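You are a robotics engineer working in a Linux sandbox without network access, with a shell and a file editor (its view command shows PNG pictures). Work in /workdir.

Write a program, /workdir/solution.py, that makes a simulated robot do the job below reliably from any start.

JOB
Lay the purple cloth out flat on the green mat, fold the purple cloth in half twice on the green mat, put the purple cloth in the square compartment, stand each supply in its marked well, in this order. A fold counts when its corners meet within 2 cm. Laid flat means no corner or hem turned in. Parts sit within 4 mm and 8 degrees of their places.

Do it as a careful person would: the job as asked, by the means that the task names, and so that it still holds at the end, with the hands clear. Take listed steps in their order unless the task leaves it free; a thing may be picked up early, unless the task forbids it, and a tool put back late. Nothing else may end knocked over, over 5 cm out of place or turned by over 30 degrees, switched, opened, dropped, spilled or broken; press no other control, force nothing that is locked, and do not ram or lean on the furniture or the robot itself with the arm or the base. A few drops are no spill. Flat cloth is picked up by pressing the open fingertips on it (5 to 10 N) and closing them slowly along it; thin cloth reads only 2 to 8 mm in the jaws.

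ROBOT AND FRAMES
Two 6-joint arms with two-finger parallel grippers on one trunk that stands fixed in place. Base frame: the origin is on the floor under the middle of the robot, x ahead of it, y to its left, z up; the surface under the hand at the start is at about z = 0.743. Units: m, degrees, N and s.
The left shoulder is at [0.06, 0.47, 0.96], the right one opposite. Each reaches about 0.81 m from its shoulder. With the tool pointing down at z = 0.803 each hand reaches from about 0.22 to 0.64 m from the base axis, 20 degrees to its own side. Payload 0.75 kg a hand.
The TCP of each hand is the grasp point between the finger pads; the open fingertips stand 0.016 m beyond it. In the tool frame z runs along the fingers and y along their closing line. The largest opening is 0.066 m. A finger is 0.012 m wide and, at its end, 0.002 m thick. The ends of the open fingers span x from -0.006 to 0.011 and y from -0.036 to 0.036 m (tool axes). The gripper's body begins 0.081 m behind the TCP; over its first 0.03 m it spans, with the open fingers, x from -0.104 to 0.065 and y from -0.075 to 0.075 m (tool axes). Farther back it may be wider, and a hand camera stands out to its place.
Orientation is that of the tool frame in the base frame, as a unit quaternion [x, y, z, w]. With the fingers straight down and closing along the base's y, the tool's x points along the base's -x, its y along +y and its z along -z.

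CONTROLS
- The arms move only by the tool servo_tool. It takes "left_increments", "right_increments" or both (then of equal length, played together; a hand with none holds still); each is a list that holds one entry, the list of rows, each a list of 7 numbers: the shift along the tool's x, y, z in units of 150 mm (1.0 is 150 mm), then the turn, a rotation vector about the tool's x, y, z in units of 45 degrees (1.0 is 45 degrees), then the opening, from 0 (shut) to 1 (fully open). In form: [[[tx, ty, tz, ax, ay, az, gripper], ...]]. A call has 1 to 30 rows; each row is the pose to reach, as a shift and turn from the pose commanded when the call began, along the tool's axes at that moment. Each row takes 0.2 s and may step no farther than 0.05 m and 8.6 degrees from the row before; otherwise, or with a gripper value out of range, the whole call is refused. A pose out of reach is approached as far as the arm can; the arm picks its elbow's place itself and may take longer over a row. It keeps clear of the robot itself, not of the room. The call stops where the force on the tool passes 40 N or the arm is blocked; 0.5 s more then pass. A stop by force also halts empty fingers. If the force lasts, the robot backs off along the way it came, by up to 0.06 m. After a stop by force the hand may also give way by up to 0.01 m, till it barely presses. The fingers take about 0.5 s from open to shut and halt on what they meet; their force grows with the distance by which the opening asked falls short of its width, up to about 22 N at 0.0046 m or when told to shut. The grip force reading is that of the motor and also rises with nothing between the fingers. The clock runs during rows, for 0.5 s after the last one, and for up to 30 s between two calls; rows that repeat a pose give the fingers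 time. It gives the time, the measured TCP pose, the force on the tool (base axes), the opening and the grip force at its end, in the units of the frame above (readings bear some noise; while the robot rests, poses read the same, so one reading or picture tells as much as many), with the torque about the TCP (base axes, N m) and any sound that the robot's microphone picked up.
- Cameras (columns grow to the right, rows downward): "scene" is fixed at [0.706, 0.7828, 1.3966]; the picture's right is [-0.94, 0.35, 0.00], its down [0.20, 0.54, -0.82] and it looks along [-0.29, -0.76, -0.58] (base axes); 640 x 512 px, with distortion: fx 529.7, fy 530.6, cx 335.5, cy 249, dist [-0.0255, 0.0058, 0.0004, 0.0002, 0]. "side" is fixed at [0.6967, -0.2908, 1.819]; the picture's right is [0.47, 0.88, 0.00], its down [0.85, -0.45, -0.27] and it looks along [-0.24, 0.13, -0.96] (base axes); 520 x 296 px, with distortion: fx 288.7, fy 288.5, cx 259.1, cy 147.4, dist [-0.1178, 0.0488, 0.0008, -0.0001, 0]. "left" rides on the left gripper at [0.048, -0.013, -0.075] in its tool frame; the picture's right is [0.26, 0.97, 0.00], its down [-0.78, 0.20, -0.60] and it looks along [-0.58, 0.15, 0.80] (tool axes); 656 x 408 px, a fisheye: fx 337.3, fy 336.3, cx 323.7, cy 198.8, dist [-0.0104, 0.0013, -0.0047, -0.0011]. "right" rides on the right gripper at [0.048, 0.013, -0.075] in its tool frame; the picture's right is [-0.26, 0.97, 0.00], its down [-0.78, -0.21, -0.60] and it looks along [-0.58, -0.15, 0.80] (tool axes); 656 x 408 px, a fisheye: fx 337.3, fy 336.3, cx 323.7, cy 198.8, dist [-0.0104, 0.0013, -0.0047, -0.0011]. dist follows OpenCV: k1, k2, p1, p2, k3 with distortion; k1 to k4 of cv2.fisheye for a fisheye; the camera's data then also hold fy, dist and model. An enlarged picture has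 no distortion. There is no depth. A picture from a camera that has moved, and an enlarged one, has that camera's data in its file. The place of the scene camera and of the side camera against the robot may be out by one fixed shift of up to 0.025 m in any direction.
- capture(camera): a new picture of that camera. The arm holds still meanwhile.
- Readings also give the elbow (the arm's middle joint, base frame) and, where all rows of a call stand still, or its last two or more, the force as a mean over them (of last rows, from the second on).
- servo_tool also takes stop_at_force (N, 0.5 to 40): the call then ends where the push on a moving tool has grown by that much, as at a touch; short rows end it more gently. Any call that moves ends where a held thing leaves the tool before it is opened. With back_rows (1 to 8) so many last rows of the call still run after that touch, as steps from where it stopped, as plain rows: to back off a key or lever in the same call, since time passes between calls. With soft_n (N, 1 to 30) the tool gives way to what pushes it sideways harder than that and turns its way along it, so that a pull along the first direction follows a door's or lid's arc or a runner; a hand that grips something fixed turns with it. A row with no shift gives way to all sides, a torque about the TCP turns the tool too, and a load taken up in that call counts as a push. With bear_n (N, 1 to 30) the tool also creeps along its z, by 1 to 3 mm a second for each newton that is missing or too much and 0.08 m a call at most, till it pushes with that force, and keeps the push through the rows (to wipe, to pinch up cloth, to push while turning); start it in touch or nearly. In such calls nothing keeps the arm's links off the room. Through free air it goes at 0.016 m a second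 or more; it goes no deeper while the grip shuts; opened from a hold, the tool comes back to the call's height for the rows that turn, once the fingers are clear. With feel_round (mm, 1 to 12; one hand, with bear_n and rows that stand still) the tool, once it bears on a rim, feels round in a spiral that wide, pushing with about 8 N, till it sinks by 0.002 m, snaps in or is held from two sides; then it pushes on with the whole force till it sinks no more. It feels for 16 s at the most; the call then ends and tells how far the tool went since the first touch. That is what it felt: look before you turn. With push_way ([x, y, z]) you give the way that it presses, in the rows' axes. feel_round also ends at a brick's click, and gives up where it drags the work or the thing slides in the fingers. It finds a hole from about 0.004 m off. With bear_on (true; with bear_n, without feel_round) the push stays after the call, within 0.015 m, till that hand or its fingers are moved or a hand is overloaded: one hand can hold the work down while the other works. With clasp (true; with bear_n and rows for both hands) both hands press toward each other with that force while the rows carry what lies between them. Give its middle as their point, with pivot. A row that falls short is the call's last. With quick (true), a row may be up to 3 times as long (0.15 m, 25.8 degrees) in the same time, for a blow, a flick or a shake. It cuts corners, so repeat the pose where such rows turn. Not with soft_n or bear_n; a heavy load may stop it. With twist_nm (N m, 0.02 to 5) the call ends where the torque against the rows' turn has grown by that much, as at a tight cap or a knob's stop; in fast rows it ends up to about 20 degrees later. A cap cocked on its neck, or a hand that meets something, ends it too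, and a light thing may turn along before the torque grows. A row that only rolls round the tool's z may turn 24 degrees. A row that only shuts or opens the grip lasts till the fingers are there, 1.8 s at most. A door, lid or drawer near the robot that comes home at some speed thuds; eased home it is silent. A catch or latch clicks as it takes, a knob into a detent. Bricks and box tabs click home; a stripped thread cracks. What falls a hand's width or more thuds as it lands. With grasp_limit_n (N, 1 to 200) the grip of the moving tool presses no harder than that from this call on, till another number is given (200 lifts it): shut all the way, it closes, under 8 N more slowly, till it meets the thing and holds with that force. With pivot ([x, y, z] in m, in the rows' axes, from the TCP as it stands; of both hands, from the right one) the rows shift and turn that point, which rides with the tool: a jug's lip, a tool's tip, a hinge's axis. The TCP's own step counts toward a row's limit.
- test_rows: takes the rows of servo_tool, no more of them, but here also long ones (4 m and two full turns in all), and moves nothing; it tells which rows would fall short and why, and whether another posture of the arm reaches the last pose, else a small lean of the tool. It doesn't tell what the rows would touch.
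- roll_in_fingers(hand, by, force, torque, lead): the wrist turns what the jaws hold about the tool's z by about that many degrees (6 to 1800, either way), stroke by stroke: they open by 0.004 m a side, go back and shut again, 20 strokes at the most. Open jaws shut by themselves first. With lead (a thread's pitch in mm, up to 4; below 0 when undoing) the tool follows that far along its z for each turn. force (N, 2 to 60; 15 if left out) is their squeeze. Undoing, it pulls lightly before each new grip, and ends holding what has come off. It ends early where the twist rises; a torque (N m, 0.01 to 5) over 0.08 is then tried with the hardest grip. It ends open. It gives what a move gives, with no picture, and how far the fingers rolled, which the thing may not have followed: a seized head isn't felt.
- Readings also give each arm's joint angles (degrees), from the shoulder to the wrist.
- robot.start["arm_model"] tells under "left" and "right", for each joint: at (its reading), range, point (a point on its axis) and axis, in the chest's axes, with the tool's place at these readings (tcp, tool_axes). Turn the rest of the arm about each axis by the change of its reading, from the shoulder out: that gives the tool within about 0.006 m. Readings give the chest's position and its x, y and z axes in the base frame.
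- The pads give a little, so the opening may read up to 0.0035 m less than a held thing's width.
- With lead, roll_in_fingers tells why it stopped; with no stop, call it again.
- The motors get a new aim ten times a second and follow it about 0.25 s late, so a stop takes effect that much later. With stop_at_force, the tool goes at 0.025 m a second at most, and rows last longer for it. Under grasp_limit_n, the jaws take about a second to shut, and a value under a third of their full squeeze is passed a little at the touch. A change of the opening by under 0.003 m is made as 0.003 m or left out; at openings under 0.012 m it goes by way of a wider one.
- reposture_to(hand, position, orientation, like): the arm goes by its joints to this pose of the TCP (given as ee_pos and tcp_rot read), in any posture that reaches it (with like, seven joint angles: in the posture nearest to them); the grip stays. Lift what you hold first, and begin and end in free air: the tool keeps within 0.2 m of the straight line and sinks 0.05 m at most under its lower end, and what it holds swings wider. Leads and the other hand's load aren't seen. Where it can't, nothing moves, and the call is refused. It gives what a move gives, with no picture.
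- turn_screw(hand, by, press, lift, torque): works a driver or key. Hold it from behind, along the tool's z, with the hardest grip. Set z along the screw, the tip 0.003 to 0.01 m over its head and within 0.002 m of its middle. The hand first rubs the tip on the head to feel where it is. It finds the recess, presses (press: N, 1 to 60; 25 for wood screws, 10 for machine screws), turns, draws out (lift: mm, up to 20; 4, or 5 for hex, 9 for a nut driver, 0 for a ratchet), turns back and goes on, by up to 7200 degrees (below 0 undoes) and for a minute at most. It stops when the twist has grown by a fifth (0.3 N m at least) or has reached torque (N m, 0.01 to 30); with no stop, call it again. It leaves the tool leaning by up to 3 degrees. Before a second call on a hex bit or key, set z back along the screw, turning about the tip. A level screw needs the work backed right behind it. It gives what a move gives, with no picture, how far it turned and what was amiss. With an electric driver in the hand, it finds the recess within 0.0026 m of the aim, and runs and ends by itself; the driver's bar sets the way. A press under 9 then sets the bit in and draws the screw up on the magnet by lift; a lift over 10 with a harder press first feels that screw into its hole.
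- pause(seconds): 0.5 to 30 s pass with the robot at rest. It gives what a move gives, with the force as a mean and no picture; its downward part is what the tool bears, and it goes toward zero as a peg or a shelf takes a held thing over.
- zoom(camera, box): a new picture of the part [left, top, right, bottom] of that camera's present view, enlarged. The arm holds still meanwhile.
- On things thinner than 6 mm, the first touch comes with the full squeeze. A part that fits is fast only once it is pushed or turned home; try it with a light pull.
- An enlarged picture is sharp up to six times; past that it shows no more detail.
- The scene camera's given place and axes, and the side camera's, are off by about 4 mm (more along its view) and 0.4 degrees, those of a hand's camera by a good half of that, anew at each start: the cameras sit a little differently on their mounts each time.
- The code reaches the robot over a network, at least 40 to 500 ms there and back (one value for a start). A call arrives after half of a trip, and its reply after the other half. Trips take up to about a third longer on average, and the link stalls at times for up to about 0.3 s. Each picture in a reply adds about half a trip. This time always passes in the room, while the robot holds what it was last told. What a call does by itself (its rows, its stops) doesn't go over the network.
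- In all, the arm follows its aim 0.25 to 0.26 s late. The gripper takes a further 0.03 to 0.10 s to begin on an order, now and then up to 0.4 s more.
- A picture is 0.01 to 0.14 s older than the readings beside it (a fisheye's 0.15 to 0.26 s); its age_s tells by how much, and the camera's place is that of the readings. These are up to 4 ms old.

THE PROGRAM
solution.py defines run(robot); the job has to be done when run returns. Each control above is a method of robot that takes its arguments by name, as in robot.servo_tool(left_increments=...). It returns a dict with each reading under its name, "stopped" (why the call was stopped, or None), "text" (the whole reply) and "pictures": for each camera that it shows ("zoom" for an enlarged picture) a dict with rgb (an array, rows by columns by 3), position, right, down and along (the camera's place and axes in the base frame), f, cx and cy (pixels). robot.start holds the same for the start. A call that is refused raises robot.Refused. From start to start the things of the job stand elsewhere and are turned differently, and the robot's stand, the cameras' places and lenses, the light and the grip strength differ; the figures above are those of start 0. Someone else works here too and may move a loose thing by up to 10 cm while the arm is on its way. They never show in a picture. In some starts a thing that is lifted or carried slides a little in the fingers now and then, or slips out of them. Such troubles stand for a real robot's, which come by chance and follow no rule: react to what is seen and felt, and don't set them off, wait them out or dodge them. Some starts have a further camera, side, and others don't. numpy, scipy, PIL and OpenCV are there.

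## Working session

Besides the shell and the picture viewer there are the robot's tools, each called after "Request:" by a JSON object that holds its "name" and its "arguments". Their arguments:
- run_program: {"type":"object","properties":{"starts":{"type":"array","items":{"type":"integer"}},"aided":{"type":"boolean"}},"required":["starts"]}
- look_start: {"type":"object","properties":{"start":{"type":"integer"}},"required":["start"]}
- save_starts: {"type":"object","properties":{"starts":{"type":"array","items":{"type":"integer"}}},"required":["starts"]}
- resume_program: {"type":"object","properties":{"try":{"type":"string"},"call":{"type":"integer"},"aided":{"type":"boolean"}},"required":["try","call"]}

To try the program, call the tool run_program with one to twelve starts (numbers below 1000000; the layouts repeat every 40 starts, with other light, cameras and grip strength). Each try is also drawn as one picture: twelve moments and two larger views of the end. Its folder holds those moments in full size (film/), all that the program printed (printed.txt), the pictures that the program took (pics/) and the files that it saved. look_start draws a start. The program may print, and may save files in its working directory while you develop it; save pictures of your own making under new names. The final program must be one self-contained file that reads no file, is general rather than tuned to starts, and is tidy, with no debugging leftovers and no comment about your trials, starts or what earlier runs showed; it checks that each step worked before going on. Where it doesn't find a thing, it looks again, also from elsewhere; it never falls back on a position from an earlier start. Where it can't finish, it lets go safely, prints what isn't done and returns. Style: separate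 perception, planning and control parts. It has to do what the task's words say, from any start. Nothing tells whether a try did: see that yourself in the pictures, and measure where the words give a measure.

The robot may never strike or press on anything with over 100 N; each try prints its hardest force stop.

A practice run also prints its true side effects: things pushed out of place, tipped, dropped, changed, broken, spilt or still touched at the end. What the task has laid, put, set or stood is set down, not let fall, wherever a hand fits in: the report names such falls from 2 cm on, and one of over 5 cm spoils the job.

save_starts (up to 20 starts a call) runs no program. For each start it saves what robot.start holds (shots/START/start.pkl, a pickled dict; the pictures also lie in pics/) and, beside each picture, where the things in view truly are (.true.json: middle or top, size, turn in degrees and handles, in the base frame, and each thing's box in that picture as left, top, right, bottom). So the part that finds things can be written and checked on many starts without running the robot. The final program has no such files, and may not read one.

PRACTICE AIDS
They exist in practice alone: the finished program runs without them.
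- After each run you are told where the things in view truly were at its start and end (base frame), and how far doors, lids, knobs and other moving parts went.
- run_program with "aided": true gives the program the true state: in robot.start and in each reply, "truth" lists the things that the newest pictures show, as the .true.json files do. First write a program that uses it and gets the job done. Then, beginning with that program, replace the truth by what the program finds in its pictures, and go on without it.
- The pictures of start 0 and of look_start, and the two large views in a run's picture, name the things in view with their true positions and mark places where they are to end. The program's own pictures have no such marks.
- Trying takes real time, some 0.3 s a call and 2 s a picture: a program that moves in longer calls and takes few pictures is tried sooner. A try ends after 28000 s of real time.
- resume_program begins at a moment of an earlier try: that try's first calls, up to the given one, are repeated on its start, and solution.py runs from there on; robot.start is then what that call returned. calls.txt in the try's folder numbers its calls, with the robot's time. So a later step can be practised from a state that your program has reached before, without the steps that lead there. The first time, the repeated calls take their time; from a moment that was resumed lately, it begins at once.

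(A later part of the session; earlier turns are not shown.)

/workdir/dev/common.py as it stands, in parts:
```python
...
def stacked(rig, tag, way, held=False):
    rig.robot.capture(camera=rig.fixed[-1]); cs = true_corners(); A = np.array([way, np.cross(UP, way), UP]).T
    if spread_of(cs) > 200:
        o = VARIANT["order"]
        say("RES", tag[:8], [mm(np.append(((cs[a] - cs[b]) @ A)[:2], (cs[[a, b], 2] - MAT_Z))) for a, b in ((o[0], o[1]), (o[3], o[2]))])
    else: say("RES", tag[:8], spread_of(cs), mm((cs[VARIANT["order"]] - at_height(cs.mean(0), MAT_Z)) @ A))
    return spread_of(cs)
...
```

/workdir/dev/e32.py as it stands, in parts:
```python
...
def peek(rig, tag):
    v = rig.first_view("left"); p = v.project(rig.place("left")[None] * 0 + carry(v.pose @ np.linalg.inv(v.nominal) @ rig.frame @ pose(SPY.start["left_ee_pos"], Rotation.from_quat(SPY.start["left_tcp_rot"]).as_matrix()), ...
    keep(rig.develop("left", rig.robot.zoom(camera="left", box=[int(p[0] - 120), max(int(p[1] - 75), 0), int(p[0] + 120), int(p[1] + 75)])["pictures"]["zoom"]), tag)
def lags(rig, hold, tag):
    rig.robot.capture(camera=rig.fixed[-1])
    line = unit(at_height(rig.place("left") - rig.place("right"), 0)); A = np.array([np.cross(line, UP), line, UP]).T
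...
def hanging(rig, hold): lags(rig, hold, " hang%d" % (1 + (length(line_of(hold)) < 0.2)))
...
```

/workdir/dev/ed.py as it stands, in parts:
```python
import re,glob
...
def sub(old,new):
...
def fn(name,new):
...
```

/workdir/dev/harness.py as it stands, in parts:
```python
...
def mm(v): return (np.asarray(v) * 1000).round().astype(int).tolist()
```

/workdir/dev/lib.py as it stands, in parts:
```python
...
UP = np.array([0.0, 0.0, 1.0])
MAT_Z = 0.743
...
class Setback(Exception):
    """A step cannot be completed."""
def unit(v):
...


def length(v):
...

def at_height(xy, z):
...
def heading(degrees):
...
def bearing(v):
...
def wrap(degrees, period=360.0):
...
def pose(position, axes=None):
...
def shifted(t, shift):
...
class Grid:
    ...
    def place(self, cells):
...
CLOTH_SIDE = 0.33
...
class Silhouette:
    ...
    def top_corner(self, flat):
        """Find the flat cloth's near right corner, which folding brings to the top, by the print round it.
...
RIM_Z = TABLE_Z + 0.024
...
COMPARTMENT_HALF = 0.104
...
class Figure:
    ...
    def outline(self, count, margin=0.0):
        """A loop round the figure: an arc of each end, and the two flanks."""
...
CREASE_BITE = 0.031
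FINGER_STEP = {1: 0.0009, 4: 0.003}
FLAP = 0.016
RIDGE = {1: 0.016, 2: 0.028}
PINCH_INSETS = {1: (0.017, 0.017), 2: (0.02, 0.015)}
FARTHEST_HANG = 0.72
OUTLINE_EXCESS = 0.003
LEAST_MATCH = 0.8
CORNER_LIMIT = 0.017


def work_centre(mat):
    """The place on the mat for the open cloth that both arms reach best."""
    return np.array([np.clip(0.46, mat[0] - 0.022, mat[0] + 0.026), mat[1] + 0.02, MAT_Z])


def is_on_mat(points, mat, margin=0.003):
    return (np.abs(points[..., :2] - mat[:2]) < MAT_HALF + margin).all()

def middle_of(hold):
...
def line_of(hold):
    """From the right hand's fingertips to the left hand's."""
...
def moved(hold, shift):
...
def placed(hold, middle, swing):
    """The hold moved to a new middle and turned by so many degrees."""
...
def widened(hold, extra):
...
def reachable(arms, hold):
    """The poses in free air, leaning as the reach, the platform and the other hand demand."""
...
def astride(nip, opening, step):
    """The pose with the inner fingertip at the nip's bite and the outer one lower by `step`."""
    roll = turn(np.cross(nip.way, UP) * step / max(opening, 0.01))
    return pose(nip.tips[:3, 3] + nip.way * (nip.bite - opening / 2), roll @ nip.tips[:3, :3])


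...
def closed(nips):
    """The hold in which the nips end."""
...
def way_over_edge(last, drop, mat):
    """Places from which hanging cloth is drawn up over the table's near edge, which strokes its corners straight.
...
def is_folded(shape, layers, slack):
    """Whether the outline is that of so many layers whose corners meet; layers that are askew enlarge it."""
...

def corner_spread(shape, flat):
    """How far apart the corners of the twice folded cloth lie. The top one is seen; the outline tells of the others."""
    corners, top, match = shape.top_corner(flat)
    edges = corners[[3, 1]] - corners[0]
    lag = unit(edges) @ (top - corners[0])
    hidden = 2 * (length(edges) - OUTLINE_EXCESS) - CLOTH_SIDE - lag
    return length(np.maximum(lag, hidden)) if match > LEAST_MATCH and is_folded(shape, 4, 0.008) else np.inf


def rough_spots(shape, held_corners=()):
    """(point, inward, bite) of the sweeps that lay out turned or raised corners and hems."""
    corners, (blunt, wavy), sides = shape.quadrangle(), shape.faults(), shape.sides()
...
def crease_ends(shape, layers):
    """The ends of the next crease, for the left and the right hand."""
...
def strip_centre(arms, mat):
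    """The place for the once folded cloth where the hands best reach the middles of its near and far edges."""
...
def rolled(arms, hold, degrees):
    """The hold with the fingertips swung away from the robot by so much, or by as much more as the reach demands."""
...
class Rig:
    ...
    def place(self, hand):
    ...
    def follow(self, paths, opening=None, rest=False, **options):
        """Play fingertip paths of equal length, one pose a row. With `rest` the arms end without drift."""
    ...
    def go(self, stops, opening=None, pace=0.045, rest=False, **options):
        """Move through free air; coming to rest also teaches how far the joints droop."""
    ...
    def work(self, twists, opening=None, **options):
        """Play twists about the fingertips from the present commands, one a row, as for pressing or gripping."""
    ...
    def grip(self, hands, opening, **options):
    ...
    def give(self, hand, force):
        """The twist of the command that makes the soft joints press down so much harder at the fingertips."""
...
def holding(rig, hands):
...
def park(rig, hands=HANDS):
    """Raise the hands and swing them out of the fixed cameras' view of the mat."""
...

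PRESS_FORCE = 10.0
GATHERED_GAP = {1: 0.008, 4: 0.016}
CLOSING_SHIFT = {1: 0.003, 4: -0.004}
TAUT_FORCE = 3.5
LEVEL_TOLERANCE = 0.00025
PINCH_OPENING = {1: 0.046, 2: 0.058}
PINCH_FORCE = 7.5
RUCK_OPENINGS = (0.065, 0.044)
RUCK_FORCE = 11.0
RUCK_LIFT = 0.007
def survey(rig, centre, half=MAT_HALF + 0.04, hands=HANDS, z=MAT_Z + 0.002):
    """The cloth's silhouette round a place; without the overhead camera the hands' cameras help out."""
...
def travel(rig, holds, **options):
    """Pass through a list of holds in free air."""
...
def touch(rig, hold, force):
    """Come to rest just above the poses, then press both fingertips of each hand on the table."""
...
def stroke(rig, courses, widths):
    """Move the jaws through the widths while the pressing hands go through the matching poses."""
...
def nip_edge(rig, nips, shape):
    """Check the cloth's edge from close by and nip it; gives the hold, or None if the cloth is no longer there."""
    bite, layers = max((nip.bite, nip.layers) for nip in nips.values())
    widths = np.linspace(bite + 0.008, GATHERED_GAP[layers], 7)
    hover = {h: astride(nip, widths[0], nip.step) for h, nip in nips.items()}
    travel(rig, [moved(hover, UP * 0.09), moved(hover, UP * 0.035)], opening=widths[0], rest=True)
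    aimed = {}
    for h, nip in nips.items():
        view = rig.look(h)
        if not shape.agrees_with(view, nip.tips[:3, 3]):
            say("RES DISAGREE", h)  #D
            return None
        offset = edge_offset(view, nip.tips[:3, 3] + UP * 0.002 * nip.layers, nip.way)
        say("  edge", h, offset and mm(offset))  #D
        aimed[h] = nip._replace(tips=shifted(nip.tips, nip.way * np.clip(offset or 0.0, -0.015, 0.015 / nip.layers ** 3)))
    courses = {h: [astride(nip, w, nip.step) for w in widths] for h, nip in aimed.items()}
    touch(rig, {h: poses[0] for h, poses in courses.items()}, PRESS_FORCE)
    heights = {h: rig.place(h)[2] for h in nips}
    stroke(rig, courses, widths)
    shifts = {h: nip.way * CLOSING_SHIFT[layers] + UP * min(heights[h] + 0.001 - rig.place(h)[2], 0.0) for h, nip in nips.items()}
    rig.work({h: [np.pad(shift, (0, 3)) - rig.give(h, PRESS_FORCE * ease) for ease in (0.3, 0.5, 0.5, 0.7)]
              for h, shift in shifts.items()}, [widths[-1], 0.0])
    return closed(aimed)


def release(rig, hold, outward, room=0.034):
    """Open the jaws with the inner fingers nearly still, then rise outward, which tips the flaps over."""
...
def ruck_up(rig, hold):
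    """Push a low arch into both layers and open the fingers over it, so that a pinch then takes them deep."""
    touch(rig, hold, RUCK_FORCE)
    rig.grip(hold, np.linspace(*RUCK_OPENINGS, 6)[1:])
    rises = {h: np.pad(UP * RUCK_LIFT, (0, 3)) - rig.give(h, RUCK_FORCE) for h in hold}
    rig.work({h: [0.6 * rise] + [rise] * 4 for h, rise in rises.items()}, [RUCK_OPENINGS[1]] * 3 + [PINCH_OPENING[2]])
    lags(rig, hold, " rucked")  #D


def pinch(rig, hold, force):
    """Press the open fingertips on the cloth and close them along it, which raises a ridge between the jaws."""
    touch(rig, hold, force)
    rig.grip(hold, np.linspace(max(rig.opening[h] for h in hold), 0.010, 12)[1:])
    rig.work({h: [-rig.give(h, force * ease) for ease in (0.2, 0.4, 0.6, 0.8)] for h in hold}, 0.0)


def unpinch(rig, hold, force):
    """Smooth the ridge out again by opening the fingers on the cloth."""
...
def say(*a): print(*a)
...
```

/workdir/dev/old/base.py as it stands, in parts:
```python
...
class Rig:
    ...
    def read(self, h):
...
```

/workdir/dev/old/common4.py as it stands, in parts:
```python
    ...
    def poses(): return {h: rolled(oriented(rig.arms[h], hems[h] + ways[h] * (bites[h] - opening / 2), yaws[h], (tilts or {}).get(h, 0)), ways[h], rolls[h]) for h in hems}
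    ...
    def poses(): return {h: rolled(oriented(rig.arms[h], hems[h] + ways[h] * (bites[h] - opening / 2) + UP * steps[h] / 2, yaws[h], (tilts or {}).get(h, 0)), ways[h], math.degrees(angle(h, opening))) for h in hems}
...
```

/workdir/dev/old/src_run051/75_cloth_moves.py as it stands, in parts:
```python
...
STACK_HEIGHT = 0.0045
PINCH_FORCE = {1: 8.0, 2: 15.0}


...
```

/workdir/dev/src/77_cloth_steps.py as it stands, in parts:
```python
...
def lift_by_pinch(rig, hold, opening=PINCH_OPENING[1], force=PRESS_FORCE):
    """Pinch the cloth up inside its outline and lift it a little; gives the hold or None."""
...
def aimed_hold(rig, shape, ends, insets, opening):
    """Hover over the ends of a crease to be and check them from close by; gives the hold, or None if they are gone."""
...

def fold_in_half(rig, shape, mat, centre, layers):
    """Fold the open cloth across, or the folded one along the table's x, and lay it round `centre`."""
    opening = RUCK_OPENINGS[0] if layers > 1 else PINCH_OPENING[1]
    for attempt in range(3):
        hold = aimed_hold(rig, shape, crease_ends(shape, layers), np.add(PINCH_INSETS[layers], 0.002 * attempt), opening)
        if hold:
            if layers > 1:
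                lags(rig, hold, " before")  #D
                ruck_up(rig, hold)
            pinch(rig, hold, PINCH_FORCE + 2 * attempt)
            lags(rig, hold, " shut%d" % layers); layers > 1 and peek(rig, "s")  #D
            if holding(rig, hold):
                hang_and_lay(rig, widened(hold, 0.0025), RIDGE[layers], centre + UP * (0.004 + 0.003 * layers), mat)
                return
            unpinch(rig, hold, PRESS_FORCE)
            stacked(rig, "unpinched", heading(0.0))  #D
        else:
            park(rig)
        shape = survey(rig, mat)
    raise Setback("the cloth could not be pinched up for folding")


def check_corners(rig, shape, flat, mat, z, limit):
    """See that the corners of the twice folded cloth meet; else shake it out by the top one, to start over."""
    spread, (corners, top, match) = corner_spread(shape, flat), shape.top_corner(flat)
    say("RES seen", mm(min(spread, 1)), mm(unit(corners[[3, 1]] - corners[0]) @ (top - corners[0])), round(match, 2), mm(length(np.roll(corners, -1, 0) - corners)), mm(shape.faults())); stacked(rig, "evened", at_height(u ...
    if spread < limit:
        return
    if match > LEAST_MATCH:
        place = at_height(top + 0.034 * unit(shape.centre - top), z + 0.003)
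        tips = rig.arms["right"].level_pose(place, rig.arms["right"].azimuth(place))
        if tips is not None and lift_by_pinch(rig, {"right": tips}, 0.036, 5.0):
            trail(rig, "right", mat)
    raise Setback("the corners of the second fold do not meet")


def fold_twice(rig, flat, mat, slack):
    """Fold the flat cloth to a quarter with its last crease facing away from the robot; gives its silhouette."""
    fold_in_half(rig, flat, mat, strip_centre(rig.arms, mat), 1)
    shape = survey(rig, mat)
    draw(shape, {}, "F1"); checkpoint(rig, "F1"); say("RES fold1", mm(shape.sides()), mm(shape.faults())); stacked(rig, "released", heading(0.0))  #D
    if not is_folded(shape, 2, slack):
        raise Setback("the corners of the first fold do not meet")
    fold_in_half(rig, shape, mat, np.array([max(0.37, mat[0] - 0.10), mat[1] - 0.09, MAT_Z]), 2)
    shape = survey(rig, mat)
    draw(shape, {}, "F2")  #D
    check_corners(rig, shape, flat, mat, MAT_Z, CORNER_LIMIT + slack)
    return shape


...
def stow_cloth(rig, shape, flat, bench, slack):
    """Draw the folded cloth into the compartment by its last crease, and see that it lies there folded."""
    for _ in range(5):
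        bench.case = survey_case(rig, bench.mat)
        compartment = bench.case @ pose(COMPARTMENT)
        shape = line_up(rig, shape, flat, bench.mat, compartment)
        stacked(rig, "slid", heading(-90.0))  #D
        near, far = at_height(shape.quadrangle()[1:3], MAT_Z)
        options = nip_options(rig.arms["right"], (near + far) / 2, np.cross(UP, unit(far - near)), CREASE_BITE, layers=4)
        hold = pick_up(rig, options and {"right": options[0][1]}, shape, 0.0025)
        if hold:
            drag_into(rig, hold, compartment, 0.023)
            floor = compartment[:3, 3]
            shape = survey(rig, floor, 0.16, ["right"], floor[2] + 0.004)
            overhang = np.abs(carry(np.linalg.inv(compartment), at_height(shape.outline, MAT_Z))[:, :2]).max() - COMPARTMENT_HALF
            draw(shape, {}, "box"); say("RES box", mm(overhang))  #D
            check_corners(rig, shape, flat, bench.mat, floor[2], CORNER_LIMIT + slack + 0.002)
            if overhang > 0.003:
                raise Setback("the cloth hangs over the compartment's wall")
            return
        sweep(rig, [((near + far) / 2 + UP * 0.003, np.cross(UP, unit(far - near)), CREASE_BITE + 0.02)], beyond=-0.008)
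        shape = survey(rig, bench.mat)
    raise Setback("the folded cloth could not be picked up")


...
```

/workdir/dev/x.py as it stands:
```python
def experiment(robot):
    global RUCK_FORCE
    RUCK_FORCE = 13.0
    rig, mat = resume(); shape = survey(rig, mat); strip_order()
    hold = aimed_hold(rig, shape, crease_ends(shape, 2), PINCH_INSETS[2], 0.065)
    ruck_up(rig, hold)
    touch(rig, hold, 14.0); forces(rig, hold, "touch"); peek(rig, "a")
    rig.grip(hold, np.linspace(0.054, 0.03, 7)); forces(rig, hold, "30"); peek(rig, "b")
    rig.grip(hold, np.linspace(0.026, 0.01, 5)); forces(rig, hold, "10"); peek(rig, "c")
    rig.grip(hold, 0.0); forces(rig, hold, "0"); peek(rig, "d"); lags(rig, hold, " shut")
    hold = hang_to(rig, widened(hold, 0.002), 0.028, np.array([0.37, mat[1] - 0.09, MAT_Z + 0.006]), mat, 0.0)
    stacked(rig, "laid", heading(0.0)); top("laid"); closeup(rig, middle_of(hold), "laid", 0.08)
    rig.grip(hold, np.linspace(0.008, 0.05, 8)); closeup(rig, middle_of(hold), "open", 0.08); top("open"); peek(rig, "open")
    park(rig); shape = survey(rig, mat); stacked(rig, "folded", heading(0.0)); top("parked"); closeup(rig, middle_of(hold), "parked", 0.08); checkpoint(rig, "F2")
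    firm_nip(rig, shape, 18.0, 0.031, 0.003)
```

```bash
cd /workdir/dev; cp -r src old/src_run052; cat > /tmp/e.py <<'E'
exec(open('ed.py').read())
sub('''PRESS_FORCE = 10.0
GATHERED_GAP = {1: 0.008, 4: 0.016}
CLOSING_SHIFT = {1: 0.003, 4: -0.004}
''','''PRESS_FORCE = 10.0
PIN_FORCE = 18.0
GATHERED_GAP = {1: 0.008, 4: 0.012}
''')
sub('''PINCH_FORCE = 7.5
''','''PINCH_FORCE = {1: 8.0, 2: 15.0}
''')
sub('RUCK_FORCE = 11.0','RUCK_FORCE = 13.0')
sub('''    touch(rig, {h: poses[0] for h, poses in courses.items()}, PRESS_FORCE)
    heights = {h: rig.place(h)[2] for h in nips}
    stroke(rig, courses, widths)
    shifts = {h: nip.way * CLOSING_SHIFT[layers] + UP * min(heights[h] + 0.001 - rig.place(h)[2], 0.0) for h, nip in nips.items()}
    rig.work({h: [np.pad(shift, (0, 3)) - rig.give(h, PRESS_FORCE * ease) for ease in (0.3, 0.5, 0.5, 0.7)]
              for h, shift in shifts.items()}, [widths[-1], 0.0])
    return closed(aimed)
''','''    touch(rig, {h: poses[0] for h, poses in courses.items()}, PIN_FORCE if layers > 1 else PRESS_FORCE)
    heights = {h: rig.place(h)[2] for h in nips}
    stroke(rig, courses, widths)
    if layers > 1:
        rig.grip(nips, [0.0, 0.0])
    else:
        shifts = {h: nip.way * 0.003 + UP * min(heights[h] + 0.001 - rig.place(h)[2], 0.0) for h, nip in nips.items()}
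        rig.work({h: [np.pad(shift, (0, 3)) - rig.give(h, PRESS_FORCE * ease) for ease in (0.3, 0.5, 0.5, 0.7)]
                  for h, shift in shifts.items()}, [widths[-1], 0.0])
    return closed(aimed)
''')
sub('step / max(opening, 0.01))','step / max(opening, 0.01, 7 * step))')
sub('for ease in (0.2, 0.4, 0.6, 0.8)] for h in hold}, 0.0)','for ease in (0.2, 0.4, 0.5, 0.6)] for h in hold}, 0.0)')
fn('hang_and_lay','''
def hang_and_lay(rig, hold, flap, centre, mat, roll):
    """Lift the cloth by the ends of its new crease until the halves hang together, and draw it onto the mat.

    Gives the hold in which the hands end.
    """
    drop, swing = CLOTH_SIDE / 2 - flap + 0.006, wrap(90 - bearing(line_of(hold)))
    crease = centre + heading(0.0) * (CLOTH_SIDE / 4 - flap)
    travel(rig, [rolled(rig.arms, moved(hold, UP * height), 0.0) for height in (0.015, 0.03, 0.05, 0.18)], pace=0.03)
    hanging(rig, hold)  #D
    if not holding(rig, hold):
        raise Setback("the cloth slipped from the fingers")
    turning = [rolled(rig.arms, placed(hold, middle_of(hold) + UP * 0.18, part), 0.0)
               for part in np.linspace(0, swing, 2 + int(abs(swing) / 20))[1:]]
    course = [rolled(rig.arms, placed(hold, place, swing), roll) for place in way_over_edge(crease, drop, mat)]
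    travel(rig, turning + course[:2], pace=0.03)
    travel(rig, course[2:], pace=0.02, rest=True)
    return course[-1]


def leave_crease(rig, hold, steps):
    """Let go of a crease by steps of (opening, shift away from the robot, rise), and park the hands."""
    holds = [reachable(rig.arms, {h: shifted(t, [out, 0.0, up + width / 2 * abs(t[2, 1])]) for h, t in hold.items()})
             for width, out, up in steps]
    rig.follow({h: [step[h] for step in holds] for h in hold}, [width for width, _, _ in steps])
    park(rig)
''')
fn('drag_into','''
def drag_into(rig, hold, compartment):
    """Draw the folded cloth by its crease over the compartment's wall and lay it on the floor."""
    tips, way = hold["right"], -compartment[:3, 1]
    wall, end = (compartment[:3, 3] + way * reach for reach in (-COMPARTMENT_HALF, COMPARTMENT_HALF - CREASE_BITE - 0.012))
    places = [at_height(wall - way * 0.03, RIM_Z + 0.018), at_height(wall + way * 0.03, RIM_Z + 0.018),
              end - way * 0.06 + UP * 0.016, end + UP * 0.008]
    holds = [{"right": pose(place, tips[:3, :3])} for place in places]
    travel(rig, holds, pace=0.02, rest=True)
    stacked(rig, "dragged", way)  #D
    release(rig, holds[-1], {"right": way}, 0.024)
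    park(rig, ["right"])
''')
sub('drag_into(rig, hold, compartment, 0.023)','drag_into(rig, hold, compartment)')
sub('''FLAP = 0.016
RIDGE = {1: 0.016, 2: 0.028}
PINCH_INSETS = {1: (0.017, 0.017), 2: (0.02, 0.015)}
''','''FLAP = 0.016
''')
sub('''OUTLINE_EXCESS = 0.003
LEAST_MATCH = 0.8
CORNER_LIMIT = 0.017
''','''LEAST_MATCH = 0.8
CORNER_LIMIT = 0.018

# A fold: the layers pinched up, each hand's distance from its end of the crease, the height of the ridge in the jaws,
# the hands' roll as they lay it down, and their steps of letting go. The first crease is stroked flat; the second
# one is left turned up a little, so that a finger can later sweep it up without shifting the layers.
Fold = collections.namedtuple("Fold", "layers insets ridge roll leaving")
FIRST_FOLD = Fold(1, (0.017, 0.017), 0.016, -18.0, ((0.012, 0.002, 0.0), (0.02, 0.006, 0.002), (0.028, 0.012, 0.008),
                                                    (0.034, 0.02, 0.02), (0.034, 0.03, 0.05)))
SECOND_FOLD = Fold(2, (0.02, 0.015), 0.028, 0.0, [(width, 0.0, 0.0) for width in np.linspace(0.008, 0.044, 6)])
''')
fn('corner_spread','''
def corner_spread(shape, flat):
    """How far apart the corners of the twice folded cloth lie: the top one, and those that stick out under it."""
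    corners, top, match = shape.top_corner(flat)
    if match < LEAST_MATCH or not is_folded(shape, 4, 0.01):
        return np.inf
    ways = unit(corners[[3, 1]] - corners[0])
    tips = [shape.outline[(shape.outline @ (ways[k] + 0.45 * ways[1 - k])).argmin()] for k in (0, 1)]
    points = np.array(tips + [top, top + 0.004 * ways[0]])
    return length(points[:, None] - points).max()
''')
fn('fold_in_half','''
def fold_in_half(rig, shape, mat, centre, fold):
    """Fold the open cloth across, or the folded one along the table's x, and lay it round `centre`."""
    opening = RUCK_OPENINGS[0] if fold.layers > 1 else PINCH_OPENING[1]
    for attempt in range(3):
        hold = aimed_hold(rig, shape, crease_ends(shape, fold.layers), np.add(fold.insets, 0.002 * attempt), opening)
        if hold:
            if fold.layers > 1:
                ruck_up(rig, hold)
            pinch(rig, hold, PINCH_FORCE[fold.layers] + 2 * attempt)
            lags(rig, hold, " shut%d" % fold.layers); fold.layers > 1 and peek(rig, "s")  #D
            if holding(rig, hold):
                hold = hang_and_lay(rig, widened(hold, 0.0025), fold.ridge, centre + UP * 0.0065, mat, fold.roll)
                return leave_crease(rig, hold, fold.leaving)
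            unpinch(rig, hold, PRESS_FORCE)
            stacked(rig, "unpinched", heading(0.0))  #D
        else:
            park(rig)
        shape = survey(rig, mat)
    raise Setback("the cloth could not be pinched up for folding")
''')
sub('strip_centre(rig.arms, mat), 1)','strip_centre(rig.arms, mat), FIRST_FOLD)')
sub('mat[1] - 0.09, MAT_Z]), 2)','mat[1] - 0.09, MAT_Z]), SECOND_FOLD)')
sub('''    lags(rig, hold, " rucked")  #D
''','')
sub('''lift_by_pinch(rig, {"right": tips}, 0.036, 5.0)''','''lift_by_pinch(rig, {"right": tips}, 0.04, 6.0)''')
sub('top + 0.034 * unit','top + 0.04 * unit')
sub('''        stacked(rig, "slid", heading(-90.0))  #D''','''        stacked(rig, "slid", heading(-90.0)); say("RES top", mm(SPY.truth["purple cloth"]["top_z"] - MAT_Z))  #D''')
E
python3 - < /tmp/e.py; sed -n '/^def stow_cloth/,$p' src/77_cloth_steps.py | grep -v '#D'; cat src/80_supply_moves.py | grep -v '#D'
```

```text
def stow_cloth(rig, shape, flat, bench, slack):
    """Draw the folded cloth into the compartment by its last crease, and see that it lies there folded."""
    for _ in range(5):
        bench.case = survey_case(rig, bench.mat)
        compartment = bench.case @ pose(COMPARTMENT)
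        shape = line_up(rig, shape, flat, bench.mat, compartment)
        near, far = at_height(shape.quadrangle()[1:3], MAT_Z)
        options = nip_options(rig.arms["right"], (near + far) / 2, np.cross(UP, unit(far - near)), CREASE_BITE, layers=4)
        hold = pick_up(rig, options and {"right": options[0][1]}, shape, 0.0025)
        if hold:
            drag_into(rig, hold, compartment)
            floor = compartment[:3, 3]
            shape = survey(rig, floor, 0.16, ["right"], floor[2] + 0.004)
            overhang = np.abs(carry(np.linalg.inv(compartment), at_height(shape.outline, MAT_Z))[:, :2]).max() - COMPARTMENT_HALF
            check_corners(rig, shape, flat, bench.mat, floor[2], CORNER_LIMIT + slack + 0.002)
            if overhang > 0.003:
                raise Setback("the cloth hangs over the compartment's wall")
            return
        sweep(rig, [((near + far) / 2 + UP * 0.003, np.cross(UP, unit(far - near)), CREASE_BITE + 0.02)], beyond=-0.008)
        shape = survey(rig, bench.mat)
    raise Setback("the folded cloth could not be picked up")


def put_cloth_away(rig, bench):
    """Lay the cloth flat, fold it and stow it; whatever goes wrong is mended by starting over."""
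    for attempt in range(8):
        slack = 0.002 * max(attempt - 2, 0)
        try:
            flat = lay_flat(rig, bench)
            return stow_cloth(rig, fold_twice(rig, flat, bench.mat, slack), flat, bench, slack)
        except Setback as why:
            recover(rig, bench.mat, why)
    raise Setback("the cloth is not folded and in its compartment")
# ======================================================================================
# Control: handling the supplies
# ======================================================================================

RESTING_PRIOR = np.diag(np.array([0.004, 0.004, 0.0015, 0.005, 0.005, 0.1]) ** -2.0)
GRIP_PRIOR = np.diag(np.array([0.003, 0.001, 0.003, 0.01, 0.08, 0.01]) ** -2.0)
LIKED_YAW = {"left": -50.0, "right": 90.0}


def views_of(rig, hand, centre, half):
    """Ever more views of a part of the table: first the fixed cameras', then the hand's from two sides."""
    views = [rig.look_at(camera, at_height(box_corners(centre, half), MAT_Z)) for camera in rig.fixed]
    if "side" in rig.fixed:
        yield views
    for side in (SIDE[hand], -SIDE[hand]):
        above = at_height(centre, MAT_Z + 0.22) + [0.0, 0.1 * side, 0.0]
        rig.go({hand: [rig.arms[hand].reaching(above, -90 * side)]}, opening=FULL_OPENING, rest=True)
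        views.append(rig.look(hand))
        park(rig, [hand])
        yield views


def survey_case(rig, mat, empty=SUPPLIES, last=None):
    """The case's pose, searched for beside the mat or round where it last was."""
    centre, half, yaw = (mat + [-0.1, -0.37, 0.0], 0.24, 0.0) if last is None else (last[:3, 3], 0.22, bearing(last[:3, 0]))
    for views in views_of(rig, "right", centre, half):
        case = find_case(views, centre, half, empty, yaw)
        if case is not None:
            return case
    raise Setback("the case's wells were not found")


def survey_supplies(rig, bench):
    """Note where the waiting supplies are: left of the mat or else on it or by the case; at worst, where they may be."""
    half, seen = np.array([0.26, 0.26]), []

    def note(sights, centre, least):
        for supply in [s for s in bench.waiting if s not in bench.stances]:
            stance = find_supply(sights, supply, bench.places_for(supply, centre, half), bench.ground, least)
            if stance:
                bench.stances[supply] = stance

    for hand, offset in (("left", [0.0, 0.36, 0.0]), ("right", [0.0, 0.0, 0.0]), ("right", [0.0, -0.39, 0.0])):
        for views in views_of(rig, hand, bench.mat + offset, half):
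            sights = [(view, supply_colours(view)) for view in views]
            note(sights, bench.mat + offset, 0.4)
            if len(bench.stances) == len(bench.waiting):
                break
        if bench.stances:
            return
        seen.append((sights, bench.mat + offset))
    for sights, centre in seen:
        note(sights, centre, 0.22)
    if not bench.stances:
        bench.disproved.clear()
        raise Setback("not found: " + ", ".join(supply.name for supply in bench.waiting))


def sight_supply(rig, hand, supply, expected, bench):
    """The stance of a resting supply from the picture of the hand that hovers by it, searched for close by first."""
    view = rig.look(hand)
    sights = [(view, supply_colours(view))]
    for half, least in ((0.012, 0.4), (0.11, 0.45)):
        stance = find_supply(sights, supply, bench.places_for(supply, expected.centre, half), bench.ground, least)
        if stance:
            fitted, share = fit_supply(view, supply, stance, RESTING_PRIOR)
            return fitted if share > 0.6 else stance
    bench.disproved[supply].append(expected)
    raise Setback(f"the {supply.name} is not where it seemed to be")


def check_grip(rig, hand, supply):
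    if not 2 * supply.radius - 0.011 < rig.gap(hand) < 2 * supply.radius + 0.003:
        raise Setback(f"the {supply.name} is not in the fingers")


def sight_grip(rig, hand, supply, grip, view):
    """The held supply's stance in the fingertips' frame."""
    check_grip(rig, hand, supply)
    if supply is BALL:
        return grip
    tips = rig.tips(hand)
    axes = np.kron(np.eye(2), tips[:3, :3])
    for reaches in ((0.003, 0.0015, 0.001), (0.009, 0.005, 0.003, 0.001)):
        stance, share = fit_supply(view, supply, carried(tips, grip), axes @ GRIP_PRIOR @ axes.T, reaches)
        if share > 0.7:
            return carried(np.linalg.inv(tips), stance)
    return grip


def grasp(rig, hand, supply, stance, tips):
    """Come down round the supply and close the fingers on it; gives its stance in their frame."""
    rig.go({hand: [shifted(rig.tips(hand), -UP * 0.008), tips]}, pace=0.02, rest=True)
    rig.settle({hand: tips}, 0.0015, 1)
    rig.grip([hand], [0.0] * 3, grasp_limit_n=5 if supply is BALL else 18)
    check_grip(rig, hand, supply)
    grip = carried(np.linalg.inv(rig.tips(hand)), stance)
    return Stance(grip.centre * [1, 0, 1], unit(grip.axis * [1, 0, 1]))


def take_supply(rig, hand, supply, stance, bench):
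    """Hover over a supply until it is seen under the fingers, then grasp it; gives its stance in their frame."""
    arm, opening = rig.arms[hand], min(2 * supply.radius + 0.022, FULL_OPENING)
    expected = None
    for _ in range(4):
        tips = None if is_standing(stance) else righting_grasp(arm, stance, bench.mat)
        tips = grasp_from_above(arm, supply, stance, bench.stances, LIKED_YAW[hand]) if tips is None else tips
        if tips is None:
            bench.disproved[supply].append(stance)
            raise Setback(f"the {supply.name} is out of reach")
        hover = pose(at_height(tips[:3, 3], max(MAT_Z + 0.066, stance.centre[2] + 0.04)), tips[:3, :3])
        if expected and length(stance.centre - expected.centre) < 0.008 and stance.axis @ expected.axis > 0.9:
            return grasp(rig, hand, supply, stance, tips)
        rig.go({hand: ([] if expected else [shifted(hover, UP * 0.05)]) + [hover]}, opening=opening, rest=True)
        expected, stance = stance, sight_supply(rig, hand, supply, stance, bench)
    raise Setback(f"the {supply.name} could not be made out")


def open_and_rise(rig, hand, supply):
    width = 2 * supply.radius
    rig.grip([hand], [width + 0.004, width + 0.004, min(width + 0.02, FULL_OPENING)], grasp_limit_n=200)
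    tips = rig.tips(hand)
    rig.go({hand: [shifted(tips, -0.04 * tips[:3, 2])]}, pace=0.02, rest=True)


def move_onto_mat(rig, hand, supply, grip, bench):
    """Stand the held supply at the hand-over place, or else lay it where it can be stood up; gives its stance."""
    arm, start, place = rig.arms[hand], rig.tips(hand), handover_place(bench.mat)
    upright = abs(grip.axis[2]) > 0.5
    if abs(grip.axis[2]) < 0.8:
        place = place + [0.0, 0.12 * SIDE[hand], 0.0]
    yaw = LIKED_YAW[hand] if abs(grip.axis[2]) >= 0.8 else arm.azimuth(place) + 90 * np.sign(
        wrap(yaw_and_lean(start[:3, :3])[0] - arm.azimuth(start[:3, 3])))
    centre = place + UP * (supply.height / 2 if upright else supply.radius)
    end = pose_to_place(arm, grip, centre, yaw, upright)
    if end is None:
        raise Setback(f"the {supply.name} cannot be set down")
    lift = carrying_height(supply, start[:3, 3], place, bench.stances)
    rig.go({hand: [shifted(start, UP * lift), shifted(end, UP * (lift + max(start[2, 3] - end[2, 3], 0.0))),
                   shifted(end, UP * 0.012)]}, pace=0.03, rest=True)
    grip = sight_grip(rig, hand, supply, grip, rig.look(hand))
    better = pose_to_place(arm, grip, centre, yaw, upright)
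    rig.go({hand: [shifted(end if better is None else better, -UP * 0.0005)]}, pace=0.005, rest=True)
    stance = carried(rig.tips(hand), grip)
    open_and_rise(rig, hand, supply)
    park(rig, [hand])
    return stance


def hold_over(rig, supply, grip, case, offset):
    """The right hand's pose that has the supply upright with its foot at an offset from the middle of the wells."""
    tips = pose_to_place(rig.arms["right"], grip, carry(case, offset) + UP * supply.height / 2, bearing(case[:3, 1]))
    if tips is None:
        raise Setback(f"the well of the {supply.name} is out of reach")
    return tips


def sight_well(rig, supply, grip, case, empty):
    """Carry the supply low along the compartment to beside its well, and refine the case's pose from there."""
    for _ in range(3):
        rig.go({"right": [hold_over(rig, supply, grip, case, [0.062, supply.well + 0.005, 0.015])]}, pace=0.03, rest=True)
        check_grip(rig, "right", supply)
        view = rig.look("right")
        fitted, rims = fit_wells(view, case, [supply], (supply, carried(rig.tips("right"), grip)), (0.006, 0.003, 0.0015))
        if rims > 0.6:
            return fitted
        around = at_height(box_corners(case[:3, 3], 0.22), MAT_Z)
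        case = find_case([view] + [rig.look_at(c, around) for c in rig.fixed], case[:3, 3], 0.22, empty, bearing(case[:3, 0]))
        if case is None:
            break
    raise Setback(f"the well of the {supply.name} was not found")


def enter_well(rig, supply, grip, case):
    """Lower the supply in the right hand into its well and let go, or draw it back if it jams; gives whether it is in."""
    hand, level = "right", hold_over(rig, supply, grip, case, [0.0, supply.well, 0.0])
    way = way_into_well(supply, level, case)
    rig.settle({hand: way[0]}, 0.0006)
    rig.follow(rig.route({hand: way[1:]}, 0.003), rest=True)
    view, tips = rig.look(hand), rig.tips(hand)
    expected, axes = carried(tips, grip), np.kron(np.eye(2), tips[:3, :3])
    stance, share = fit_supply(view, supply, expected, axes @ GRIP_PRIOR @ axes.T, (0.006, 0.003, 0.001), RIM_Z + 0.004)
    stance = stance if share > 0.75 and supply is not BALL else expected
    depth = RIM_Z + supply.height / 2 - stance.centre[2]
    if depth < 0.0058 or tilt_of(stance.axis) > 9.5:
        rig.go({hand: [shifted(tips, UP * 0.022)]}, pace=0.02)
        return False
    lag = way[-1][:3, 3] - tips[:3, 3]
    rig.follow(rig.route({hand: [shifted(level, 0.7 * lag - UP * (WELL_DEPTH - 0.001))]}, 0.004), rest=True)
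    open_and_rise(rig, hand, supply)
    return True


def stand_in_well(rig, supply, grip, bench):
    """Put the supply in the right hand into its well. Its stance in the fingers shows best against the mat."""
    hand = "right"
    for _ in range(4):
        along = min(carry(np.linalg.inv(bench.case), rig.place(hand))[1], 0.175)
        to_mat = [hold_over(rig, supply, grip, bench.case, [0.062, y, 0.015]) for y in (along, 0.175)]
        rig.go({hand: [pose(at_height(rig.place(hand), to_mat[0][2, 3]), rig.tips(hand)[:3, :3])] + to_mat}, pace=0.03, rest=True)
        grip = sight_grip(rig, hand, supply, grip, rig.look(hand))
        bench.case = sight_well(rig, supply, grip, bench.case, bench.waiting)
        rig.go({hand: [hold_over(rig, supply, grip, bench.case, [0.0, supply.well + 0.004, 0.015])]}, pace=0.02, rest=True)
        check_grip(rig, hand, supply)
        view, stance = rig.look(hand), carried(rig.tips(hand), grip)
        if has_slipped(view, supply, stance):
            continue
        fitted, rims = fit_wells(view, bench.case, [supply], (supply, stance), (0.003, 0.0015))
        if rims > 0.2:
            bench.case = fitted
        if enter_well(rig, supply, grip, bench.case):
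            return
    raise Setback(f"the {supply.name} would not go into its well")


def looks_seated(rig, supply, case):
    """Whether the hand, just over the well, sees the supply seated there, if need be from a second place."""
    if is_seated(rig.look("right"), supply, case):
        return True
    rig.go({"right": [shifted(rig.tips("right"), UP * 0.015 + case[:3, 0] * 0.03)]}, pace=0.02, rest=True)
    return is_seated(rig.look("right"), supply, case)


def regrasp(rig, supply, case):
    """Grasp a supply that has jammed in the mouth of its well; gives its stance in the fingertips' frame."""
    stance = Stance(seat_of(case, supply).centre + UP * 0.003, UP)
    tips = pose(grip_point(supply, stance), tool_axes(bearing(case[:3, 1])))
    rig.go({"right": [shifted(tips, UP * 0.045)]}, opening=min(2 * supply.radius + 0.026, FULL_OPENING), rest=True)
    return grasp(rig, "right", supply, stance, tips)


def stow_supply(rig, supply, bench):
    """Bring a supply to its well by way of the mat."""
    stance, arm = bench.stances.pop(supply), rig.arms["right"]
    for _ in range(5):
        hand = "right" if stance.centre[1] < 0.03 and arm.level_pose(stance.centre, arm.azimuth(stance.centre)) is not None else "left"
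        grip = take_supply(rig, hand, supply, stance, bench)
        if hand == "right" and grip.axis[2] < -0.97:
            break
        stance = move_onto_mat(rig, hand, supply, grip, bench)
    else:
        raise Setback(f"the {supply.name} could not be stood up")
    for count in range(3):
        stand_in_well(rig, supply, regrasp(rig, supply, bench.case) if count else grip, bench)
        if looks_seated(rig, supply, bench.case):
            park(rig, ["right"])
            return
    raise Setback(f"the {supply.name} does not stand in its well")


def stow_supplies(rig, bench):
    """Stand the waiting supplies in their wells, the nearest first."""
    for _ in range(16):
        try:
            if not bench.stances:
                survey_supplies(rig, bench)
            supply = min(bench.stances, key=lambda s: length(bench.stances[s].centre - handover_place(bench.mat)))
            stow_supply(rig, supply, bench)
            bench.waiting.remove(supply)
        except Setback as why:
            recover(rig, bench.mat, why)
            bench.stances.clear()
        if not bench.waiting:
            return
```

```bash
cd /workdir/dev; ls; cat build.sh; cat e32.py; wc -l src/*
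```

```text
build.sh
common.py
dry.py
e27.py
e28.py
e29.py
e30.py
e31.py
e32.py
ed.py
flow.py
fz.py
harness.py
lg.sh
lib.py
nipstat.py
off.py
old
r1.py
r2.py
r3.py
r4.py
r5.py
res.sh
seq2.py
src
tr.py
vm.py
x.py
#!/bin/bash
# build.sh [experiment.py] : development build with harness;  build.sh final : plain program
cd /workdir/dev
python3 - "$@" <<'P'
import sys,glob
s="\n\n\n".join(open(f).read().strip("\n") for f in sorted(glob.glob('src/*.py')))+"\n"
open('lib.py','w').write(s+"\ndef say(*a): print(*a)\ndef report(*a): pass\n")
if sys.argv[1:]==['final']:
    s="".join(l for l in s.splitlines(True) if not l.rstrip().endswith('#D'))
else:
    s+=open('harness.py').read()+"".join(open(f).read() for f in sys.argv[1:])
compile(s,'solution.py','exec'); open('../solution.py','w').write(s)
P
DEADLINE = 2000
def stow_supplies(rig, bench): pass
def peek(rig, tag):
    v = rig.first_view("left"); p = v.project(rig.place("left")[None] * 0 + carry(v.pose @ np.linalg.inv(v.nominal) @ rig.frame @ pose(SPY.start["left_ee_pos"], Rotation.from_quat(SPY.start["left_tcp_rot"]).as_matrix()), TIP + [0.008, 0, 0]))[0]
    keep(rig.develop("left", rig.robot.zoom(camera="left", box=[int(p[0] - 120), max(int(p[1] - 75), 0), int(p[0] + 120), int(p[1] + 75)])["pictures"]["zoom"]), tag)
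def lags(rig, hold, tag):
    rig.robot.capture(camera=rig.fixed[-1])
    line = unit(at_height(rig.place("left") - rig.place("right"), 0)); A = np.array([np.cross(line, UP), line, UP]).T
    cs = (true_corners()[VARIANT["order"]] - np.mean([rig.place(h) for h in hold], 0)) @ A
    say("RES", tag, [round(rig.gap(h) * 1000, 1) for h in hold], "z", mm([rig.place(h)[2] - MAT_Z for h in hold]), "along", mm(cs[:, 0]), "lat", mm(cs[:, 1]), "up", mm(cs[:, 2]))
def hanging(rig, hold): lags(rig, hold, " hang%d" % (1 + (length(line_of(hold)) < 0.2)))
_stow = stow_cloth
def stow_cloth(rig, shape, flat, bench, slack):
    _stow(rig, shape, flat, bench, slack); say("RES STOWED")
    floor = (bench.case @ pose(COMPARTMENT))[:3, 3]
    check_corners(rig, survey(rig, floor, 0.16, ["right"], floor[2] + 0.004), flat, bench.mat, floor[2], 0.0)
def experiment(robot):
    global RUCK_OPENINGS, RUCK_LIFT, CORNER_LIMIT
    CORNER_LIMIT = 0.024
    if start_number() % 3 == 0: RUCK_OPENINGS = (0.065, 0.040); RUCK_LIFT = 0.011; PINCH_OPENING[2] = 0.056
    say("RES variant", mm(RUCK_OPENINGS))
    _main(robot)
   147 src/10_geometry.py
   252 src/20_view.py
   161 src/30_cloth_view.py
   231 src/35_supply_view.py
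   168 src/40_arm.py
   350 src/50_cloth_plan.py
   106 src/55_supply_plan.py
   269 src/60_rig.py
    60 src/70_calibrate.py
   305 src/75_cloth_moves.py
   218 src/77_cloth_steps.py
   271 src/80_supply_moves.py
    23 src/90_main.py
  2561 total
```

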